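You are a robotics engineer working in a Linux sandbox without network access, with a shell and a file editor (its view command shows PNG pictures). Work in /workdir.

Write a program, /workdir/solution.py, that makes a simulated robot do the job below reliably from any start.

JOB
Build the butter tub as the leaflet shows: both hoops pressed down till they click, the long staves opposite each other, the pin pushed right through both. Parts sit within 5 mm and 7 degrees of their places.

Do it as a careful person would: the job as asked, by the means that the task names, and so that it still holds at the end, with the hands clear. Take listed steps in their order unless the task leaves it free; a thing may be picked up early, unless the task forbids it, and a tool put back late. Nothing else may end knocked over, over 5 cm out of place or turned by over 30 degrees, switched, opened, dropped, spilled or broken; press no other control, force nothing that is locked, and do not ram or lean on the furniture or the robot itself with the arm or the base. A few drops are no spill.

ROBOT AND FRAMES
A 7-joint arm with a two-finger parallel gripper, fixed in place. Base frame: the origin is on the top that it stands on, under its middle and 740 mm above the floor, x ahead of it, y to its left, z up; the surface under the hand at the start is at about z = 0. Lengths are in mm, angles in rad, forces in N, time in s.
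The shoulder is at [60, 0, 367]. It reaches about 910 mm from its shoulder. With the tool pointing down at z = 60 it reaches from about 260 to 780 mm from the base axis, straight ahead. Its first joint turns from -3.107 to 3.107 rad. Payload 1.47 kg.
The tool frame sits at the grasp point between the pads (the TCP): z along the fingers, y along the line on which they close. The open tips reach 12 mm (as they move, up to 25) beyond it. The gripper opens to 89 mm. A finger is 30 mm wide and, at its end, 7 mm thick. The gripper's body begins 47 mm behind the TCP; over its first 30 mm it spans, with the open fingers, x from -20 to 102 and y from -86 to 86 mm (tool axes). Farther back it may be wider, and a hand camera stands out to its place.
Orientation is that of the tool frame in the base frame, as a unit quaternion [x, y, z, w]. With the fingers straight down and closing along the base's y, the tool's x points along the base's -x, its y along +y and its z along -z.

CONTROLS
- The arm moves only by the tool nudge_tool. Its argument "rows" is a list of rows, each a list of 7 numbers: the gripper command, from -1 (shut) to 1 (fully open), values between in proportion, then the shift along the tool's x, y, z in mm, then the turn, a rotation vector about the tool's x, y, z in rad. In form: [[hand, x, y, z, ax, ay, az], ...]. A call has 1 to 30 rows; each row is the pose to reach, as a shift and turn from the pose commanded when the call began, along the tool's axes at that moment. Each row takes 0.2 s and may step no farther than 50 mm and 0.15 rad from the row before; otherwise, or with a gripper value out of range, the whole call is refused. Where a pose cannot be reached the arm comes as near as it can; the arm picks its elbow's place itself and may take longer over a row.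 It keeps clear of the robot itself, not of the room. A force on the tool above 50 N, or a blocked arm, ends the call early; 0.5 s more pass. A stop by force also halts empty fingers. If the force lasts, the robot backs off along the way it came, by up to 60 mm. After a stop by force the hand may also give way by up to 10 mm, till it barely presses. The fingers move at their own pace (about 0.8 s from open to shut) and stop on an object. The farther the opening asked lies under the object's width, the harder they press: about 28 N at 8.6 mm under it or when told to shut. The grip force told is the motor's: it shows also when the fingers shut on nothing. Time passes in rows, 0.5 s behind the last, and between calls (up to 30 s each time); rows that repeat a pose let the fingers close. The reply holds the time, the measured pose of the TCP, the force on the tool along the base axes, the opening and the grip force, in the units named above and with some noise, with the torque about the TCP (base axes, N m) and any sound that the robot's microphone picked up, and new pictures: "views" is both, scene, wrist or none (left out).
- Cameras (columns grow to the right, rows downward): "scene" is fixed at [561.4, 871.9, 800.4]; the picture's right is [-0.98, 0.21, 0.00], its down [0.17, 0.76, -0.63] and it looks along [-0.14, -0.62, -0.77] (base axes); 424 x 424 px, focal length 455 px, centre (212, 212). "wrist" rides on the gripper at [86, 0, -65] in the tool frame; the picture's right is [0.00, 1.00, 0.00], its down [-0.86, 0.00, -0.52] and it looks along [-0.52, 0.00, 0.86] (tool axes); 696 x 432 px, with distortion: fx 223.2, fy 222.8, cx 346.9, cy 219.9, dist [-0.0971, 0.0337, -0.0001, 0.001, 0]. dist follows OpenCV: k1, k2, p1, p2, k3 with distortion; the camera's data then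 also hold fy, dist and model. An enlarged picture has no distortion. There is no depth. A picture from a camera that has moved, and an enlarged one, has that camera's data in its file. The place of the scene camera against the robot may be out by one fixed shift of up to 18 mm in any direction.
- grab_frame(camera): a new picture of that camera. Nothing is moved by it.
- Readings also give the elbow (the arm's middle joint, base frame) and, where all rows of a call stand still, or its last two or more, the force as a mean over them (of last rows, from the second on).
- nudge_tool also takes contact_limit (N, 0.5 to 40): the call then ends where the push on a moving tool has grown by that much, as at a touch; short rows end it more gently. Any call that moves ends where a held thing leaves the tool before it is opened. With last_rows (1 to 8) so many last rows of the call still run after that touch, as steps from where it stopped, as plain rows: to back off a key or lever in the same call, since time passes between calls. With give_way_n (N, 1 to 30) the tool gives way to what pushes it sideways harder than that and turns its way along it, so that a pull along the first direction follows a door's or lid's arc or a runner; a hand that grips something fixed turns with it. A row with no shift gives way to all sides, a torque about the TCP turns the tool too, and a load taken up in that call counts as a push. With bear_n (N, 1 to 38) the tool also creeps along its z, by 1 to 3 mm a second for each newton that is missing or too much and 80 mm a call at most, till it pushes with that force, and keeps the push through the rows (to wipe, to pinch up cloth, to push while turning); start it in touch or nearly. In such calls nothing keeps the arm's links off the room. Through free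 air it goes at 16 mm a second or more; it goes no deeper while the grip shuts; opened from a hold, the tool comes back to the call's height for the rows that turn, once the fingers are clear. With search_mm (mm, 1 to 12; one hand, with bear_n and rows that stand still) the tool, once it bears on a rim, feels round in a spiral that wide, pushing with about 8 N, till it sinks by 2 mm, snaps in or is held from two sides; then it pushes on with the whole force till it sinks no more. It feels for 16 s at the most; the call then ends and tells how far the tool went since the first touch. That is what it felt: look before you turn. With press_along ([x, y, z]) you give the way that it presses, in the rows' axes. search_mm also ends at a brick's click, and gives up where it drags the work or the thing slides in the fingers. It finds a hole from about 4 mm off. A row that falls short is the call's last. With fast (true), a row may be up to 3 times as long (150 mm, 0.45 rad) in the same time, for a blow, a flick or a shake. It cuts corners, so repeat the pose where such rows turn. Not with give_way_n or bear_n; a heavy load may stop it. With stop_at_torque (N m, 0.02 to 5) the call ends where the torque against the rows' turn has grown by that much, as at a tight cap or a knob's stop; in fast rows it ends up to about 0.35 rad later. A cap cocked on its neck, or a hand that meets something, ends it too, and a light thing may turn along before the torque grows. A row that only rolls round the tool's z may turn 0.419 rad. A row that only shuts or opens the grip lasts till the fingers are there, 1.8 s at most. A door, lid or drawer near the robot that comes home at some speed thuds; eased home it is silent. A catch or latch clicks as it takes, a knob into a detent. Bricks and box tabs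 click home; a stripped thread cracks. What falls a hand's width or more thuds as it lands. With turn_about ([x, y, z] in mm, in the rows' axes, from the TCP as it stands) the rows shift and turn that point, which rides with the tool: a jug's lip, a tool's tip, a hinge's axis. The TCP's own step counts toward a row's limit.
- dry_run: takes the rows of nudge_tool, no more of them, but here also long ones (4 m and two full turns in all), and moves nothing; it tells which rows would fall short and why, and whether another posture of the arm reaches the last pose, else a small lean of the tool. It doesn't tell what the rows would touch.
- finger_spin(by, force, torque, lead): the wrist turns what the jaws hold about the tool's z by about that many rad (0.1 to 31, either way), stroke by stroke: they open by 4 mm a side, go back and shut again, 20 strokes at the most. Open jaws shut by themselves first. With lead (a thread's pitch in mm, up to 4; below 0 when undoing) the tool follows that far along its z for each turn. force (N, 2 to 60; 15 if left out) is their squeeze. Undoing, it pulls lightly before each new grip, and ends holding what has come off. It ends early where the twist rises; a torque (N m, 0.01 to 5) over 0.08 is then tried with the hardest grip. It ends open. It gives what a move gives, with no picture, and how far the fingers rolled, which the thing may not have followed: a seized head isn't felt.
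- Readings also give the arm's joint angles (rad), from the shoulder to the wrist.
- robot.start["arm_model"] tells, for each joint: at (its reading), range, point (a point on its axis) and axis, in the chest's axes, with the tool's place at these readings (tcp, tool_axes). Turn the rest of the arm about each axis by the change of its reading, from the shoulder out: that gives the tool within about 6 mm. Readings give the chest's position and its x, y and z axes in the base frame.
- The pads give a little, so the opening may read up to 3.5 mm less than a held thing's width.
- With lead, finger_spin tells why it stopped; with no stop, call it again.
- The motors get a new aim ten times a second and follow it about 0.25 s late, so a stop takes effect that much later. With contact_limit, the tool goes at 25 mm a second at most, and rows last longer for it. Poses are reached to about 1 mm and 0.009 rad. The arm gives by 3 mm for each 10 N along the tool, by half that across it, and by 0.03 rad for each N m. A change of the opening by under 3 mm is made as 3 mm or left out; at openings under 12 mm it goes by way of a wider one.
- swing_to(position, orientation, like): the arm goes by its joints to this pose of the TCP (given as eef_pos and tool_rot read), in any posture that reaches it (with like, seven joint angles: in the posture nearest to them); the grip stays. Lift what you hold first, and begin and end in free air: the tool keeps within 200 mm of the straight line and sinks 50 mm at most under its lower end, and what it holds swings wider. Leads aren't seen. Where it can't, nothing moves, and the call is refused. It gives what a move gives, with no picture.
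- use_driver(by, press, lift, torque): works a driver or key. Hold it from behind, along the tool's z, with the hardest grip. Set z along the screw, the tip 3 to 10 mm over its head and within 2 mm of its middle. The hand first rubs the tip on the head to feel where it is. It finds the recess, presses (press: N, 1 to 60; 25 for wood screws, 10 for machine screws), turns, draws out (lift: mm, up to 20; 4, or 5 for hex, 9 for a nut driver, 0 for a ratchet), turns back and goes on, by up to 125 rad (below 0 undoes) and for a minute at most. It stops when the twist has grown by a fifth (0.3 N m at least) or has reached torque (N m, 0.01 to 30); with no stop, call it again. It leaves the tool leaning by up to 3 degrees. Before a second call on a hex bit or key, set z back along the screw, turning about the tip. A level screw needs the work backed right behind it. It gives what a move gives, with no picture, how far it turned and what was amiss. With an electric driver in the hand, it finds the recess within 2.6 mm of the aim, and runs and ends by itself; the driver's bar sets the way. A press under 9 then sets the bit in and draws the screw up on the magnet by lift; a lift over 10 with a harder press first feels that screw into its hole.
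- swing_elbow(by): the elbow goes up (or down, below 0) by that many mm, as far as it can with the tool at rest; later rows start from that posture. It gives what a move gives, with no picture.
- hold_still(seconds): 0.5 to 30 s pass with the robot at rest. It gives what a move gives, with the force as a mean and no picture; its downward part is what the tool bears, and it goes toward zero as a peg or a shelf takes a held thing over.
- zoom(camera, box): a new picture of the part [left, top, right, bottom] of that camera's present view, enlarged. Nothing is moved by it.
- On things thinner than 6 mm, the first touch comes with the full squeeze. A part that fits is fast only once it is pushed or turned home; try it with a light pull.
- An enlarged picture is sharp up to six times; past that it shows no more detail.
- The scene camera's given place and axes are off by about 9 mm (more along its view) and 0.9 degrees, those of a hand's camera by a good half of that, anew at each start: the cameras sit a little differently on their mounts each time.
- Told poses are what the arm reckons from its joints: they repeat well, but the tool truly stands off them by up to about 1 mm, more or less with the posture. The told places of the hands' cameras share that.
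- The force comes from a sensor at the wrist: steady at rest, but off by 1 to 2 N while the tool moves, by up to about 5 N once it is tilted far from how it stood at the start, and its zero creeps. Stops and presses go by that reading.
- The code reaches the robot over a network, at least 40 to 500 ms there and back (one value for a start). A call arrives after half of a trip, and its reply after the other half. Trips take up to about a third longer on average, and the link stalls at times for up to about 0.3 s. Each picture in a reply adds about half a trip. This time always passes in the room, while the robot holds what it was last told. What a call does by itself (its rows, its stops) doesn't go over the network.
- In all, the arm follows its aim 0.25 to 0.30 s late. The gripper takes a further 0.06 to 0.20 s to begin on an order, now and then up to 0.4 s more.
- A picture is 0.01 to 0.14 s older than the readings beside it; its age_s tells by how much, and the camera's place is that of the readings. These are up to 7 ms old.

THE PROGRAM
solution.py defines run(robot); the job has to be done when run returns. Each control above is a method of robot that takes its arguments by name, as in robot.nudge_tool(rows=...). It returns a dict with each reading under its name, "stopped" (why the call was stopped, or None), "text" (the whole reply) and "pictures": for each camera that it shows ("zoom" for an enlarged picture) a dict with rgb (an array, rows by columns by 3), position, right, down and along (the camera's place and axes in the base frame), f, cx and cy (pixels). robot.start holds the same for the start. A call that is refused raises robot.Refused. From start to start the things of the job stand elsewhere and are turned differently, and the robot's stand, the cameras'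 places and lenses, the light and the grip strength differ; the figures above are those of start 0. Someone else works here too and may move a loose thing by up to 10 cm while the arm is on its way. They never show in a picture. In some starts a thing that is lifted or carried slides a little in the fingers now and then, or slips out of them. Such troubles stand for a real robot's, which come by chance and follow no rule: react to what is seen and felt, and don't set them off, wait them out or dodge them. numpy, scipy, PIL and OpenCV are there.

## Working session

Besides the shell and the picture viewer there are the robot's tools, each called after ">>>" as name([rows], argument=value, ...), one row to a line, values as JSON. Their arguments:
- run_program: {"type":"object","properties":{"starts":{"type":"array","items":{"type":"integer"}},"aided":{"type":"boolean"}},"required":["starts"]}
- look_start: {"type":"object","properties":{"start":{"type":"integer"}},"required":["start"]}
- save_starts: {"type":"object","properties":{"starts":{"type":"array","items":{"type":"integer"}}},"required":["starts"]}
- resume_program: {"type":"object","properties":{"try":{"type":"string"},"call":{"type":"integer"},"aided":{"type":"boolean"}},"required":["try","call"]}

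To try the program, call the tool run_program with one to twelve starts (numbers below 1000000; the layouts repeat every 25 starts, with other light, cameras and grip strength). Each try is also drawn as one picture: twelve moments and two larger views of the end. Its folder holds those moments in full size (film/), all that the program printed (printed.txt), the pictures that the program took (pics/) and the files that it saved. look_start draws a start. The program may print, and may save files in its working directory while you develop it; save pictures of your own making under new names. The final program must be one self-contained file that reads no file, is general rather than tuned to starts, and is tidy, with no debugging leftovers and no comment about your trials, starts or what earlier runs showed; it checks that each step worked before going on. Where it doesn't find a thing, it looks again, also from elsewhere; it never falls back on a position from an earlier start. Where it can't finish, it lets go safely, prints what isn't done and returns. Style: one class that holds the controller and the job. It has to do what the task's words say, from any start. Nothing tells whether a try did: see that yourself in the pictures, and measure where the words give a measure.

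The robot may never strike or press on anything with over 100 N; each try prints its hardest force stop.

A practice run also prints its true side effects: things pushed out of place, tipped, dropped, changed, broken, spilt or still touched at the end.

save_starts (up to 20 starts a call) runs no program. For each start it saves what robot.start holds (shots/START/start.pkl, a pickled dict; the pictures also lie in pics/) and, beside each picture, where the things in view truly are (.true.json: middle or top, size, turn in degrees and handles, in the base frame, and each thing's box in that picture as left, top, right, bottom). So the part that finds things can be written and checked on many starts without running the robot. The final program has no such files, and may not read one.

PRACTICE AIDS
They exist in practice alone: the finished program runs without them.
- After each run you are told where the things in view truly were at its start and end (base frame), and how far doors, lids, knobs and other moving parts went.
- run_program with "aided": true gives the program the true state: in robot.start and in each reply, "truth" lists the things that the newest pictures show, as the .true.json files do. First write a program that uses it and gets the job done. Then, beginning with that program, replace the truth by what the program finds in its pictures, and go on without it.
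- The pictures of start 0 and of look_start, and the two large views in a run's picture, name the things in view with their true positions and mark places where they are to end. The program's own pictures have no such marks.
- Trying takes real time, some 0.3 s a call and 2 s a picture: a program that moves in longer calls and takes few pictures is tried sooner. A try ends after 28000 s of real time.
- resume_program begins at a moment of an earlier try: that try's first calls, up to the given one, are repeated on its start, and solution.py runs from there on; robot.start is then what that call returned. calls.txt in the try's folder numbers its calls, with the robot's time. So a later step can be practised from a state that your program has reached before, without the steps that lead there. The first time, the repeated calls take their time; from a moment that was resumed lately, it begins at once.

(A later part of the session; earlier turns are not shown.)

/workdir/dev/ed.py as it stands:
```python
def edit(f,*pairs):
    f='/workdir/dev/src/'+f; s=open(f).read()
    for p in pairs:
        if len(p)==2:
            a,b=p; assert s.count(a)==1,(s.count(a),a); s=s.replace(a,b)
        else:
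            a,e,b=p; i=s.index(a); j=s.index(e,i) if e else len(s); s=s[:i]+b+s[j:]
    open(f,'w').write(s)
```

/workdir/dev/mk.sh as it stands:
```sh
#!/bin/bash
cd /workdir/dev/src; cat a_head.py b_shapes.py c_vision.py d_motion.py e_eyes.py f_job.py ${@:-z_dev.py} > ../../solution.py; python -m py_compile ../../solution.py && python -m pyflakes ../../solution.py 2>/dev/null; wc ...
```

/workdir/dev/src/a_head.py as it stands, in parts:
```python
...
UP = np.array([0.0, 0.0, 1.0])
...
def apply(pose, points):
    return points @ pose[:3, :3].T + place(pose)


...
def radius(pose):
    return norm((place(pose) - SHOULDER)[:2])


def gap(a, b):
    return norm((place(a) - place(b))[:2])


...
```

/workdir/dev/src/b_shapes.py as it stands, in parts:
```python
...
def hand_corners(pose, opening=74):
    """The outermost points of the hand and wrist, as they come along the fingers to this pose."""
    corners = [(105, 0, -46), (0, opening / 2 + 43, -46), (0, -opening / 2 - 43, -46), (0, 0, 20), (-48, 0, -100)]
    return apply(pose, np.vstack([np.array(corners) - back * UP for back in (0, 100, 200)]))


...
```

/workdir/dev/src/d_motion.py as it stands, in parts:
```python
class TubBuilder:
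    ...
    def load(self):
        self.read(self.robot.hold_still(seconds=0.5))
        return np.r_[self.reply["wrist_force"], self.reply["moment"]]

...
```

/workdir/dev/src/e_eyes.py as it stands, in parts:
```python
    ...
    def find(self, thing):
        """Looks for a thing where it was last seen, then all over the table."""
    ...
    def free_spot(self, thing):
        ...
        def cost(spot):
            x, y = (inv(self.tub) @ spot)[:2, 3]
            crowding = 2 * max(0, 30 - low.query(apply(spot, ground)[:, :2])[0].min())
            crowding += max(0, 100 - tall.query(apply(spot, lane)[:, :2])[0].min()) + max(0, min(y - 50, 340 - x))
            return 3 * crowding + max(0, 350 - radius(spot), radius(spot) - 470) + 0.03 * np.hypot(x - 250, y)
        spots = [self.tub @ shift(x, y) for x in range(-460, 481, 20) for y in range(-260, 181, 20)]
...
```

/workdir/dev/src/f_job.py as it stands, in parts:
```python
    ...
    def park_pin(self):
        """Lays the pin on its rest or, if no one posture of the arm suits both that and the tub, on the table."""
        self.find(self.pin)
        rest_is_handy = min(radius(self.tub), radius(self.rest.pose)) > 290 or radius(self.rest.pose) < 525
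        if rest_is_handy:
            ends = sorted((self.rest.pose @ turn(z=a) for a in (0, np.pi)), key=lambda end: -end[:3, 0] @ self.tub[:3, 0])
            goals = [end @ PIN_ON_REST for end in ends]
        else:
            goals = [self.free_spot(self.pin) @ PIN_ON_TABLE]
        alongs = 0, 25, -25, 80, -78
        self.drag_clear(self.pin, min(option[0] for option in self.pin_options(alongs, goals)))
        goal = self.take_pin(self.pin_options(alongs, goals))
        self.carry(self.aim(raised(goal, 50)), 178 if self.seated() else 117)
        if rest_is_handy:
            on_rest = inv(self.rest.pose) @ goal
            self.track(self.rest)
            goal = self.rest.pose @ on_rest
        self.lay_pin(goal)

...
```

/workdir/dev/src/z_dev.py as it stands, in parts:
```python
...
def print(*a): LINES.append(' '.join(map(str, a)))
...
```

```bash
cd /workdir; grep -n 'pin\|choose [0-9][0-9][0-9]\|Setback\|!!\|wrist' runs/071_start535/log.txt | sed -n '/\[9[0-9] \|\[10[0-9] /,$p' | cut -c1-190 | head -70
```

```text
144:  [105 t1636] still locking pin d [6.4 0.8 0. ] [0.  0.  0.4] 0.48 err [-8.8 -0.1  0.2] tilt 0/0 BAD
146:  [108 t1647] hunt locking pin 0.58
148:  [111 t1665] closer locking pin 0.71
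149:  [111 t1665] fallen locking pin d [199.3 201.9  22.2] [ 0.   0.  37.3] 0.71 err [ 0.2 -0.   0.2] tilt 0/0
150:  [112 t1665] still locking pin d [-0.2  0.   0. ] [ 0.   0.  -0.1] 0.77 err [-0.1 -0.   0.2] tilt 0/0
152:  [113 t1683] track locking pin d [0.4 0.  0. ] [0.  0.  0.1] 0.67 err [0.4 0.  0.2] tilt 0/0
153:  [114 t1685] track locking pin d [0.1 0.1 0. ] [ 0.  0. -0.] 0.73 err [0.5 0.1 0.2] tilt 0/0
154:  [115 t1696] hold locking pin d [-0.2  0.6  0. ] [ 0.   0.1 -0.3] 0.68 0.68 0.7 err [0.2 0.6 0. ] tilt 0/0
155:  [116 t1697] hold locking pin d [-0.2  0.7  0.1] [ 0.   0.2 -0.4] 0.69 0.69 0.71 err [-0.2  0.4  0.4] tilt 0/0
156:  [117 t1697] track pin rest d [13.1  0.7  0. ] [0.  0.  0.9] 0.65 err [-0.9 -0.2 -0. ] tilt 0/0
157:  [118 t1706] inspect locking pin d [0.1 0.4 0. ] [ 0.  0. -0.] 0.72 err [-0.   0.7  0.2] tilt 0/0
158:  [119 t1706] still locking pin d [-0.  -0.1  0. ] [ 0.  0. -0.] 0.73 err [-0.   0.6  0.2] tilt 0/0
160:  wrist 1 [-1.   0.5  1.4  1.8  2.6 -1.3 -1. ]
161:  [120 t1726] track locking pin d [-0.3 -0.6  0. ] [0. 0. 0.] 0.68 err [-0.3  0.   0.2] tilt 0/0
162:  [121 t1728] track locking pin d [0.1 0.3 0. ] [0.  0.  0.1] 0.68 err [-0.2  0.3  0.2] tilt 0/0
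163:  [122 t1738] hold locking pin d [ 0.1  0.1 -0.2] [0.  0.2 0.1] 0.65 0.65 0.65 err [-0.1 -0.5  0.4] tilt 0/2
164:  [123 t1744] hold locking pin d [ 0.2  0.3 -0.3] [ 0.   0.4 -0.1] 0.63 0.63 0.62 err [ 0.6 -0.   0. ] tilt 1/2
166:  [125 t1750] inspect locking pin d [0.7 0.3 0. ] [ 0.   0.  -0.4] 0.58 err [ 0.1  0.4 -0.7] tilt 1/2
167:  [125 t1750] pin on narrow [  1.5   0.3 121.3]
169:  wrist 0 [-0.  -0.3  0.   2.3  0.   1.1  1.6]
170:  wrist -1 [ 1.   0.5 -1.3  1.8 -2.6 -1.3 -2.1]
179:   !! heard: snap [245.  -65.5 130.5] [ 1.1  1.1 -1.7  3.  -1.7 -1.1  0.1] 89.6
181:  [126 t1806] still locking pin d [-2.2 -1.5  0. ] [0.  0.  0.1] 0.66 err [-0.6  0.3  0.3] tilt 1/23
183:  wrist 0 [-0.  -0.3  0.   2.3  0.   1.1  1.6]
184:  wrist 1 [-1.   0.5  1.4  1.8  2.6 -1.3 -1. ]
185:  [127 t1836] track locking pin d [ 1.2 -0.7 -0. ] [-0.  -0.  -0.1] 0.64 err [ 0.6 -0.3  0.3] tilt 1/23
186:  [128 t1838] track locking pin d [-0.1  0.5  0. ] [-0.  -0.  -0.1] 0.59 err [0.5 0.1 0.3] tilt 1/23
187:  [129 t1847] hold locking pin d [-0.1  0.4 -0.2] [ 0.   0.2 -0. ] 0.62 0.62 0.65 err [ 0.3  0.4 -0.3] tilt 1/23
188:  [130 t1854] hold locking pin d [-0.2  0.3 -0.2] [ 0.   0.3 -0. ] 0.62 0.62 0.65 err [0.3 0.4 0.5] tilt 0/23
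189:  [131 t1854] track pin rest d [ 0.7 -0.1  0. ] [0.  0.  0.4] 0.67 err [-0.2 -0.3 -0. ] tilt 0/0
190:  [132 t1862] inspect locking pin d [-0.5  0.5  0. ] [0.  0.  0.4] 0.71 err [0.1 0.7 0.2] tilt 0/22
194:  wrist 0 [-0.  -0.3  0.   2.3  0.   1.1  1.6]
195:  wrist -1 [ 1.   0.5 -1.4  1.8 -2.6 -1.3 -2.1]
205:  [141 t1932] still locking pin d [-0.5 -0.   0. ] [ 0.   0.  -0.1] 0.73 err [-0.4  0.7  0.2] tilt 0/22
207:  wrist 0 [-0.  -0.3  0.   2.3  0.   1.1  1.6]
208:  [142 t1959] track locking pin d [ 1.1 -0.   0. ] [0. 0. 0.] 0.7 err [0.7 0.6 0.2] tilt 0/22
209:  [143 t1960] track locking pin d [0.1 0.5 0. ] [ 0.  0. -0.] 0.76 err [0.8 1.1 0.2] tilt 0/22
210:Setback: the fingers did not get down to the locking pin
217:  [146 t1986] still locking pin d [-0.4 -0.6  0. ] [0.  0.  0.1] 0.69 err [0.4 0.6 0.2] tilt 0/22
218:  [147 t1986] still locking pin d [-0.1  0.   0. ] [0. 0. 0.] 0.69 err [0.3 0.6 0.2] tilt 0/22
220:  [148 t1998] track locking pin d [0.5 0.3 0. ] [0. 0. 0.] 0.69 err [0.8 0.9 0.2] tilt 0/22
221:  [149 t2000] track locking pin d [-0.6 -0.1  0. ] [0. 0. 0.] 0.69 err [0.2 0.8 0.2] tilt 0/22
222:  [150 t2007] hold locking pin d [-0.1  0.3 -0.2] [0.  0.1 0. ] 0.62 0.62 0.64 err [-0.7  0.6 -0.9] tilt 0/23
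223:  [151 t2008] hold locking pin d [-0.1  0.2 -0.2] [0.  0.1 0. ] 0.61 0.61 0.64 err [-0.5  0.4  0.2] tilt 0/23
224:  [152 t2008] track pin rest d [-0.7  1.   0. ] [0.  0.  0.5] 0.68 err [-0.8  0.7 -0. ] tilt 0/0
225:  [153 t2016] inspect locking pin d [0.  1.4 0. ] [ 0.   0.  -0.1] 0.7 err [ 0.3 -0.3  0.2] tilt 0/22
226:  [154 t2016] still locking pin d [-0.   0.1  0. ] [0. 0. 0.] 0.7 err [ 0.3 -0.2  0.2] tilt 0/22
227:  [154 t2016] choose 167.89 0
228:  [155 t2026] track locking pin d [ 0.3 -0.2  0. ] [ 0.   0.  -0.1] 0.73 err [ 0.6 -0.4  0.2] tilt 0/22
229:  [156 t2028] track locking pin d [ 0.1 -0.1  0. ] [0. 0. 0.] 0.76 err [ 0.7 -0.4  0.2] tilt 0/22
230:Setback: the fingers did not get down to the locking pin
237:  [159 t2053] still locking pin d [0. 0. 0.] [0.  0.  0.1] 0.72 err [ 0.7 -0.4  0.2] tilt 0/22
238:  [160 t2053] still locking pin d [-0.1  0.1  0. ] [ 0.  0. -0.] 0.74 err [ 0.6 -0.3  0.2] tilt 0/22
240:  [161 t2066] track locking pin d [-0.1  0.1  0. ] [0. 0. 0.] 0.7 err [ 0.5 -0.2  0.2] tilt 0/22
241:  [162 t2068] track locking pin d [-0.3 -0.1  0. ] [0. 0. 0.] 0.67 err [ 0.2 -0.3  0.2] tilt 0/22
242:  [163 t2076] hold locking pin d [-0.   0.2 -0.3] [0.  0.3 0.1] 0.64 0.64 0.65 err [-0.2  0.8 -0.1] tilt 0/22
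243:  [164 t2077] hold locking pin d [ 0.   0.2 -0.3] [0.  0.2 0.1] 0.62 0.62 0.64 err [-0.4 -0.2 -0.3] tilt 0/22
244:  [165 t2077] track pin rest d [ 2.  -0.6  0. ] [ 0.   0.  -0.2] 0.63 err [-0.2 -0.1 -0. ] tilt 0/0
245:  [166 t2083] inspect locking pin d [-0.1  0.8  0. ] [0.  0.  0.2] 0.69 err [-0.1  0.4  0.2] tilt 0/22
246:  [167 t2083] still locking pin d [-0.2  0.2  0. ] [ 0.  0. -0.] 0.71 err [-0.3  0.6  0.2] tilt 0/22
247:  [167 t2083] choose 267.25 0
248:  [168 t2094] track locking pin d [1.1 0.5 0. ] [ 0.   0.  -0.1] 0.7 err [0.8 1.1 0.2] tilt 0/22
249:  [169 t2096] track locking pin d [-0.2 -0.5  0. ] [ 0.  0. -0.] 0.74 err [0.6 0.6 0.2] tilt 0/22
250:Setback: the fingers did not get down to the locking pin
257:  [172 t2121] still locking pin d [-0.4 -0.3  0. ] [0. 0. 0.] 0.71 err [0.1 0.3 0.2] tilt 0/22
258:  [173 t2121] still locking pin d [0. 0. 0.] [0.  0.  0.1] 0.69 err [0.2 0.3 0.2] tilt 0/22
260:  [174 t2132] track locking pin d [0.5 0.4 0. ] [ 0.  0. -0.] 0.69 err [0.7 0.7 0.2] tilt 0/22
261:  [175 t2134] track locking pin d [-0.3  0.1  0. ] [0. 0. 0.] 0.7 err [0.4 0.9 0.2] tilt 0/22
262:  [176 t2141] hold locking pin d [-0.5  0.3 -0.1] [0.  0.2 0.1] 0.62 0.62 0.63 err [-0.5 -0.1 -0.8] tilt 0/23
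263:  [177 t2142] hold locking pin d [-0.5  0.3 -0.1] [0.  0.2 0.1] 0.63 0.63 0.65 err [-0.1 -0.2  0.4] tilt 0/23
```

View /workdir/runs/071_start535/film.png

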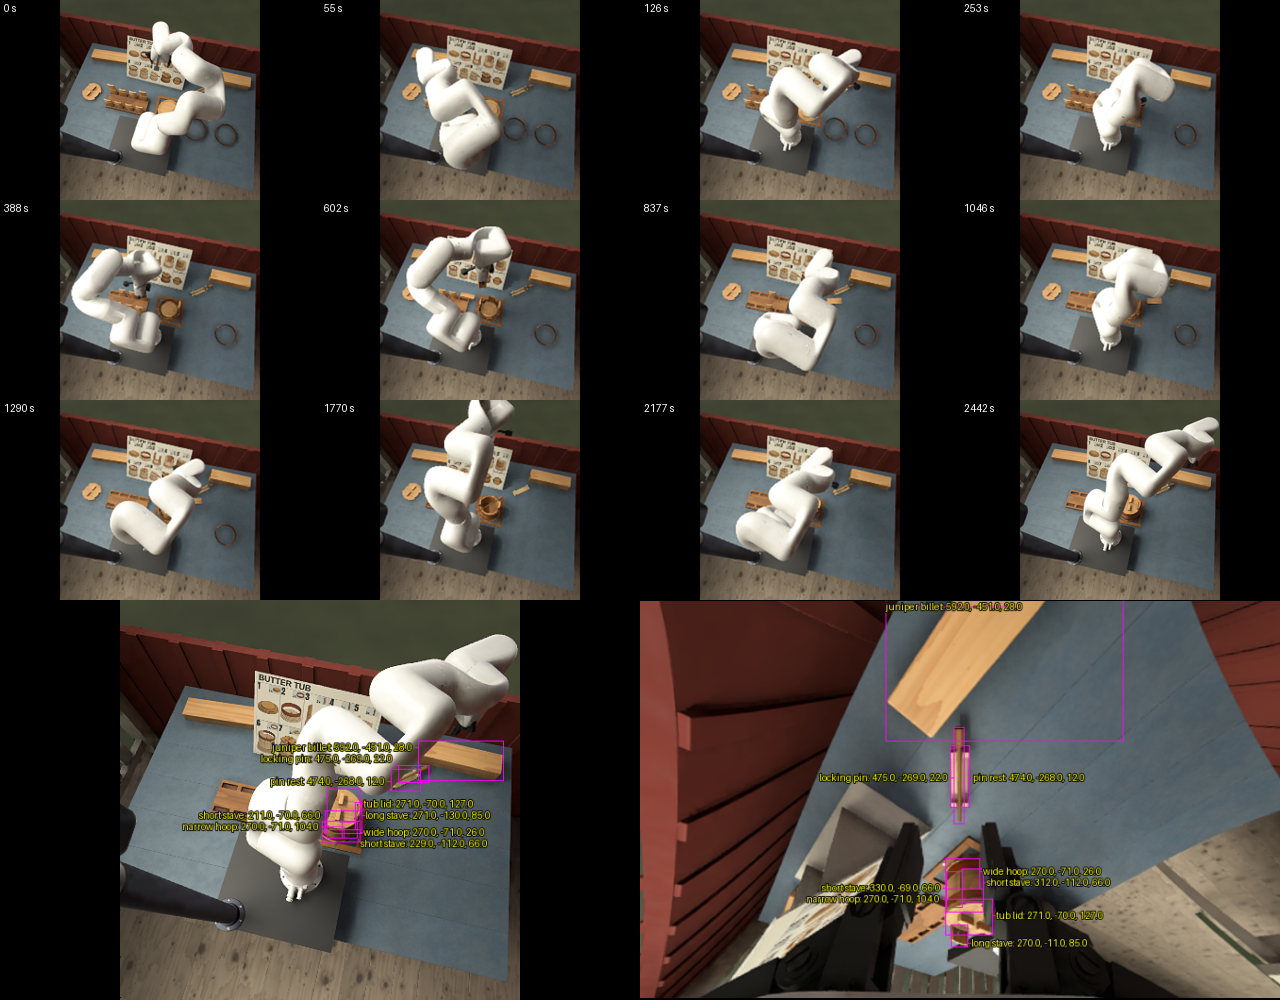

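```bash
cd /workdir; python - <<'E'
import sys; sys.path.insert(0,'dev')
from ed import edit
edit('f_job.py',
 ('''        """Lays the pin on its rest or, if no one posture of the arm suits both that and the tub, on the table."""
        self.find(self.pin)
        rest_is_handy = min(radius(self.tub), radius(self.rest.pose)) > 290 or radius(self.rest.pose) < 525
''','''        """Lays the pin on its rest or, where it is hard to bring from there to the tub, on the table."""
        self.find(self.pin)
        rest_is_handy = min(radius(self.tub), radius(self.rest.pose)) > 290 or radius(self.rest.pose) < 525
        rest_is_handy &= all(gap(old, self.rest.pose) > 110 for old in self.failed_grips)
'''))
edit('e_eyes.py',
 ('''            return 3 * crowding + max(0, 350''','''            crowding += 20 * sum(gap(old, spot) < 110 for old in self.failed_grips)
            return 3 * crowding + max(0, 350'''))
E
python dev/resume.py 071_start535 141 wide,narrow,lid wide,narrow; dev/mk.sh z_dev.py z_resume.py
```

```text
still_there 1932.1 ['1099', '1932.2', 's', 'zoom']
1746 ../../solution.py
```

>>> resume_program(try="071_start535", call=1099, aided=true)

```text
start 535: the program ran to its end; ended at 2090 s after 109 calls; force stops 1, the hardest at 50 N; side effects: none; picture: runs/072_start535/film.png
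truly, at the start (base frame, mm): long stave middle [306.0, 323.0, 77.0], turned -90.0 degrees; short stave middle [216.0, 324.0, 58.0], turned -90.0 degrees; short stave middle [215.0, 254.0, 58.0], turned -90.0 degrees; short stave middle [215.0, 184.0, 58.0], turned -90.0 degrees; long stave middle [304.0, 113.0, 77.0], turned -90.0 degrees; short stave middle [215.0, 114.0, 58.0], turned -90.0 degrees; short stave middle [305.0, 253.0, 58.0], turned -90.0 degrees; short stave middle [305.0, 183.0, 58.0], turned -90.0 degrees; tub lid middle [285.0, 489.0, 17.0], turned 68.0 degrees; locking pin middle [462.0, -257.0, 22.0], turned -53.0 degrees; wide hoop middle [182.0, -260.0, 14.0], turned -85.0 degrees; narrow hoop middle [191.0, -462.0, 10.0], turned -95.0 degrees; tub leaflet middle [548.0, 74.0, 133.0], turned -93.0 degrees; tub bottom middle [270.0, -70.0, 15.0], turned -90.0 degrees; stave stand middle [260.0, 219.0, 11.0], turned -90.0 degrees; pin rest middle [460.0, -255.0, 12.0], turned -53.0 degrees
truly, at the end (base frame, mm): long stave middle [270.0, -130.0, 85.0], turned 0.0 degrees; short stave middle [312.0, -112.0, 66.0], turned 44.0 degrees; short stave middle [329.0, -69.0, 66.0], turned 91.0 degrees; long stave middle [269.0, -11.0, 85.0], turned -180.0 degrees; short stave middle [355.0, 29.0, 14.0], turned -65.0 degrees; short stave middle [211.0, -77.0, 66.0], turned -84.0 degrees; tub lid middle [271.0, -70.0, 127.0], turned -90.0 degrees; locking pin middle [271.0, -70.0, 131.0], turned -89.0 degrees; wide hoop middle [270.0, -71.0, 26.0], turned -55.0 degrees; narrow hoop middle [270.0, -71.0, 104.0], turned -64.0 degrees; tub bottom middle [270.0, -71.0, 15.0], turned -90.0 degrees; pin rest middle [469.0, -265.0, 12.0], turned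 -51.0 degrees; tub leaflet middle [548.0, 74.0, 133.0], turned -93.0 degrees
['DONE 2089.7']
```

```bash
cd /workdir; cut -c1-170 runs/072_start535/log.txt | head -60; python - <<'E'
import pickle,numpy as np
for r,k in (('071_start535',[136,140,141]),('072_start535',[0,1])):
    d=pickle.load(open(f'/workdir/runs/{r}/log.pkl','rb'))
    for i in k:
        e=d['log'][i]; print(r,i,e['clock'],[(np.round(t['centre']).tolist()) for t in e['truth'] if 'short' in t['name']])
E
diff <(cut -d' ' -f1-8 runs/071_start535/calls.txt | head -1099) <(cut -d' ' -f1-8 runs/072_start535/calls.txt | head -1099) | head -10
```

```text
RECOVER at [159.3 140.8 211.4]
  wrist 0 [-0.  -0.3  0.   2.3  0.   1.1  1.6]
  [0 t1952] choose 12.11 0
  [1 t1955] still tub lid d [-0.3  0.9  0. ] [ 0.   0.  -0.4] 0.67 err [-0.8  0.3  0. ] tilt 0/0
  [2 t1955] ear long stave d [-0.2  0.2  0. ] [-0.  -0.1  0.7] 0.63 err [ 0.3 -0.7 -0.1] tilt 0/0
  [2 t1955] ear long stave d [0.2 0.5 0. ] [0.  0.  0.1] 0.52 err [-0.4  0.1 -0.3] tilt 0/0
  [2 t1955] choose 10.69 0
  [3 t1962] still locking pin d [ 0.  -0.9  0. ] [0. 0. 0.] 0.66 err [ 0.1 -0.3  0.2] tilt 0/22
  [3 t1962] choose 66.94 0
  [4 t1974] track locking pin d [0.6 0.9 0. ] [ 0.   0.  -0.1] 0.72 err [0.7 0.6 0.2] tilt 0/22
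  [5 t1975] track locking pin d [-0.3 -0.8  0. ] [ 0.  0. -0.] 0.76 err [ 0.3 -0.1  0.2] tilt 0/22
Setback: the fingers did not get down to the locking pin
RECOVER at [261.4 252.   36.9]
  [5 t1984] choose 12.66 0
  [6 t1990] still tub lid d [0. 0. 0.] [ 0.  0. -0.] 0.64 err [-0.8  0.3  0. ] tilt 0/0
  [7 t1990] ear long stave d [-0.2  0.   0. ] [-0.  -0.   0.7] 0.66 err [ 0.4 -0.8 -0.1] tilt 0/0
  [7 t1990] ear long stave d [0.2 0.4 0. ] [-0.1  0.   0.2] 0.57 err [-0.5  0.1 -0.3] tilt 0/0
  [7 t1990] choose 10.69 0
  [8 t1998] still locking pin d [-0.4 -0.   0. ] [ 0.  0. -0.] 0.7 err [-0.1 -0.1  0.2] tilt 0/22
  [9 t1998] still locking pin d [-0.   0.1  0. ] [0. 0. 0.] 0.7 err [-0.1 -0.   0.2] tilt 0/22
  [9 t1998] spot [260.   0.] 0.3 390.96
  [9 t1998] choose 36.81 0
  [10 t2011] track locking pin d [-0.1 -0.1  0. ] [0. 0. 0.] 0.69 err [-0.2 -0.1  0.2] tilt 0/22
  [11 t2014] track locking pin d [0.3 0.2 0. ] [0.  0.  0.1] 0.68 err [0.2 0.1 0.2] tilt 0/22
  [12 t2020] hold locking pin d [-0.3  0.2 -0.2] [0.  0.2 0.1] 0.63 0.63 0.65 err [-0.2 -0.5  0.4] tilt 0/23
  [13 t2030] hold locking pin d [-0.4  0.2 -0.1] [0.  0.3 0.1] 0.71 0.71 0.76 err [-0.3  0.5 -0. ] tilt 2/23
  [14 t2037] inspect locking pin d [-0.3 -0.3 -0. ] [-0.  0. -0.] 0.69 err [-0.6 -0.5  0.3] tilt 2/23
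  [15 t2037] still locking pin d [-0.   0.4  0. ] [-0. -0. -0.] 0.67 err [-0.6 -0.1  0.3] tilt 2/23
  [15 t2037] choose 27.84 1
  wrist 1 [-1.   0.5  1.4  1.8  2.6 -1.3 -1. ]
  [16 t2057] track locking pin d [-0.2  0.4  0. ] [-0.  -0.  -0.1] 0.72 err [-0.8  0.3  0.3] tilt 2/23
  [17 t2058] track locking pin d [ 0.1  0.8 -0. ] [0. 0. 0.] 0.77 err [-0.7  1.1  0.3] tilt 2/23
  [18 t2067] hold locking pin d [-0.3  0.1  0. ] [ 0. -0.  0.] 0.74 0.74 0.76 err [-0.5 -0.2  0.6] tilt 2/23
  [19 t2072] hold locking pin d [-0.3  0.3 -0. ] [ 0.  -0.1 -0. ] 0.72 0.72 0.72 err [-0.  -0.2 -0. ] tilt 0/23
  [19 t2085] pin short 0.01 [-0.9, -0.1, -0.3]
  [20 t2088] inspect locking pin d [1.3 0.4 0. ] [ 0.2 -0.9  0. ] 0.68 err [ 1.8 -0.2  1.5] tilt 1/22
The tub is built.
DONE 2089.7
071_start535 136 1908.6 [[312.0, -112.0, 66.0], [330.0, -69.0, 66.0], [311.0, -28.0, 66.0], [229.0, -28.0, 66.0], [229.0, -112.0, 66.0], [211.0, -70.0, 66.0]]
071_start535 140 1925.1 [[312.0, -112.0, 66.0], [330.0, -69.0, 66.0], [311.0, -28.0, 66.0], [229.0, -28.0, 66.0], [229.0, -112.0, 66.0], [211.0, -70.0, 66.0]]
071_start535 141 1932.1 [[312.0, -112.0, 66.0], [330.0, -69.0, 66.0], [311.0, -28.0, 66.0], [229.0, -28.0, 66.0], [229.0, -112.0, 66.0], [211.0, -70.0, 66.0]]
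072_start535 0 1928.1 [[312.0, -112.0, 66.0], [329.0, -69.0, 66.0], [311.0, -28.0, 66.0], [223.0, -34.0, 66.0], [355.0, 29.0, 14.0]]
072_start535 1 1954.9 [[312.0, -112.0, 66.0], [329.0, -69.0, 66.0], [311.0, -28.0, 66.0], [223.0, -34.0, 66.0], [355.0, 29.0, 14.0]]
611,1099c611,1099
< 611 1072.0 s swing_to
< 612 1073.9 s nudge_tool
< 613 1075.0 s nudge_tool
< 614 1077.0 s nudge_tool
< 615 1078.1 s nudge_tool
< 616 1078.2 s zoom
< 617 1079.8 s nudge_tool
< 618 1079.9 s zoom
< 619 1081.4 s nudge_tool
```

```bash
cd /workdir; python dev/resume.py 069_start533 133 wide wide; dev/mk.sh z_dev.py z_resume.py
```

```text
look_around 795.5 ['536', '795.6', 's', 'zoom']
1746 ../../solution.py
```

>>> resume_program(try="069_start533", call=536, aided=true)

```text
start 533: the program ran to its end; ended at 1892 s after 650 calls; force stops 0; side effects: none; picture: runs/073_start533/film.png
truly, at the start (base frame, mm): long stave middle [516.0, 169.0, 77.0], turned -150.0 degrees; short stave middle [471.0, 247.0, 58.0], turned -150.0 degrees; short stave middle [411.0, 212.0, 58.0], turned -150.0 degrees; short stave middle [350.0, 177.0, 58.0], turned -150.0 degrees; long stave middle [334.0, 65.0, 77.0], turned -150.0 degrees; short stave middle [289.0, 143.0, 58.0], turned -150.0 degrees; short stave middle [455.0, 134.0, 58.0], turned -150.0 degrees; short stave middle [394.0, 99.0, 58.0], turned -150.0 degrees; tub lid middle [679.0, 145.0, 17.0], turned 45.0 degrees; locking pin middle [231.0, -357.0, 22.0], turned -112.0 degrees; wide hoop middle [143.0, -235.0, 14.0], turned -130.0 degrees; narrow hoop middle [-44.0, -295.0, 10.0], turned -129.0 degrees; tub leaflet middle [522.0, -183.0, 133.0], turned -143.0 degrees; tub bottom middle [283.0,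 -99.0, 15.0], turned -135.0 degrees; stave stand middle [402.0, 156.0, 11.0], turned -150.0 degrees
truly, at the end (base frame, mm): long stave middle [240.0, -141.0, 85.0], turned -45.0 degrees; short stave middle [283.0, -158.0, 66.0], turned 0.0 degrees; short stave middle [325.0, -141.0, 66.0], turned 45.0 degrees; long stave middle [325.0, -58.0, 85.0], turned 135.0 degrees; short stave middle [224.0, -98.0, 66.0], turned -91.0 degrees; short stave middle [284.0, -40.0, 66.0], turned -179.0 degrees; short stave middle [242.0, -57.0, 66.0], turned -136.0 degrees; tub lid middle [284.0, -100.0, 127.0], turned -135.0 degrees; locking pin middle [282.0, -99.0, 131.0], turned -135.0 degrees; wide hoop middle [283.0, -100.0, 26.0], turned -100.0 degrees; narrow hoop middle [283.0, -100.0, 104.0], turned -100.0 degrees; tub bottom middle [283.0, -100.0, 15.0], turned -135.0 degrees; pin rest middle [233.0, -355.0, 12.0], turned -112.0 degrees; tub leaflet middle [552.0, -213.0, 133.0], turned -134.0 degrees
['DONE 1892.0']
```

```bash
cd /workdir; cat > dev/leafmove.py <<'E'
import pickle,sys,numpy as np
np.set_printoptions(precision=2,suppress=True,linewidth=170)
d=pickle.load(open(f'/workdir/runs/{sys.argv[1]}/log.pkl','rb')); last=None
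for i,e in enumerate(d['log']):
    for t in e['truth']:
        if 'leaf' in t['name'] and e['tub'] is not None:
            c=(np.linalg.inv(e['tub'])@np.r_[t['centre'],1])[:3]
            if last is None or np.linalg.norm(c-last)>3:
                T=np.linalg.inv(e['tub'])@e['tool']
                print(i,e['kind'],round(e['clock']),c.round(),'prev',prev if last is not None else None,'tool',T[:3,3].round(),'x',T[:3,0],'z',T[:3,2],e['opening']); last=c
            prev=i
E
python dev/leafmove.py 073_start533; grep -n 'rescue\|drag\|fallen\|Setback\|choose [0-9][0-9][0-9]' runs/073_start533/log.txt | cut -c1-150
```

```text
0 __init__ 797 [-110.  229.  133.] prev None tool [-20.  53. 251.] x [ 0.99 -0.11 -0.  ] z [-0.  0. -1.] 88.9
15 look_around 883 [-109.  248.  133.] prev 14 tool [ 82. 133. 270.] x [1.   0.06 0.  ] z [ 0. -0. -1.] 0.0
23 look_around 933 [-107.  261.  133.] prev 22 tool [ 92. 153. 270.] x [ 1.    0.03 -0.  ] z [-0.   -0.01 -1.  ] 0.0
45 look_around 1096 [-109.  270.  133.] prev 44 tool [ 59. 151. 270.] x [ 0.92 -0.39 -0.  ] z [-0. -0. -1.] 0.0
15:  [12 t854] fallen short stave d [ 74.7 111.7  27.1] [-98.3 -46.4  87.5] 0.79 err [ 0.6  0.5 -0.4] tilt 94/94
17:  [13 t854] choose 143.74 0
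19:  [14 t877] drag [ 15. -26.   0.] [-0.1, 0.6, 0.2]
24:  [20 t906] fallen short stave d [ 78.1 120.1   9.2] [-116.5  -13.9  116.3] 0.78 err [ 0.4  0.1 -0.1] tilt 90/90
26:  [21 t906] choose 192.27 0
28:  [22 t926] drag [  7.8 -29.    0. ] [-0.6, 1.2, 7.2]
33:  [28 t956] fallen short stave d [ 85.6 131.9   5.2] [-124.4    1.4  126. ] 0.81 err [ 0.2  0.1 -0.5] tilt 89/90
59:  [43 t1061] choose 214.21 -1
61:  [44 t1080] drag [29.   7.8  0. ] [-4.4, -0.2, 7.9]
67:  [50 t1118] fallen short stave d [ 61.3 147.2   9.1] [-129.6    2.7  122.9] 0.76 err [-0.5  0.   0.4] tilt 93/90
69:  [51 t1118] choose 237.79 0
71:  [52 t1138] drag [21.2 21.2  0. ] [-3.7, -1.0, 7.9]
77:  [58 t1175] fallen short stave d [ 34.  148.1   5.4] [-125.1    0.8  126.2] 0.82 err [0.1 0.1 0.1] tilt 89/90
79:  [59 t1175] choose 234.54 0
81:Setback: the fingertips did not get down to the short stave
94:  [65 t1222] choose 227.09 0
96:  [66 t1242] drag [ 75.  129.9   0. ] [0.0, 0.4, 6.4]
102:  [72 t1290] fallen short stave d [-104.8  118.     6.7] [ 124.2    4.5 -126. ] 0.82 err [-1.4  0.4  0.3] tilt 89/90
105:  [73 t1290] choose 160.83 0
106:  [73 t1290] rescue [16.4 72.8] [-18.6  -0.   81.5] 64.42 upright 1.0
111:Setback: the short stave slipped out
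125:  [85 t1363] fallen short stave d [-91.6 129.6   5.9] [ 124.2    3.1 -126.1] 0.82 err [-0.7 -0.4 -0.2] tilt 89/90
129:  [87 t1389] drag [ 38.8 144.9   0. ] [-1.1, -1.6, 5.8]
134:  [93 t1415] fallen short stave d [-218.4   55.5    5.5] [ 123.6    4.3 -125.1] 0.82 err [-0.1  0.1 -0.9] tilt 89/90
138:  [94 t1415] rescue [16.5 72.8] [-18.6  -0.   61.5] 64.42 upright 1.0
149:  [104 t1481] fallen short stave d [360.2  78.4   0. ] [  0.    0.  132.4] 0.81 err [-0.1 -0.7 -0. ] tilt 0/0
```

```bash
cd /workdir; python - <<'E'
import sys; sys.path.insert(0,'dev')
from ed import edit
edit('b_shapes.py',
 ('''    corners = [(105, 0, -46), (0, opening / 2 + 43, -46), (0, -opening / 2 - 43, -46), (0, 0, 20), (-48, 0, -100)]
    return apply(pose, np.vstack([np.array(corners) - back * UP for back in (0, 100, 200)]))''',
 '''    side = 62 + opening / 4
    corners = np.array([(105, 0, -46), (0, side, -46), (0, -side, -46), (0, 0, 20), (-48, 0, -100)])
    return apply(pose, np.vstack([corners - back * UP for back in (0, 100, 200)]))'''))
E
dev/mk.sh
```

```text
1729 ../../solution.py
```

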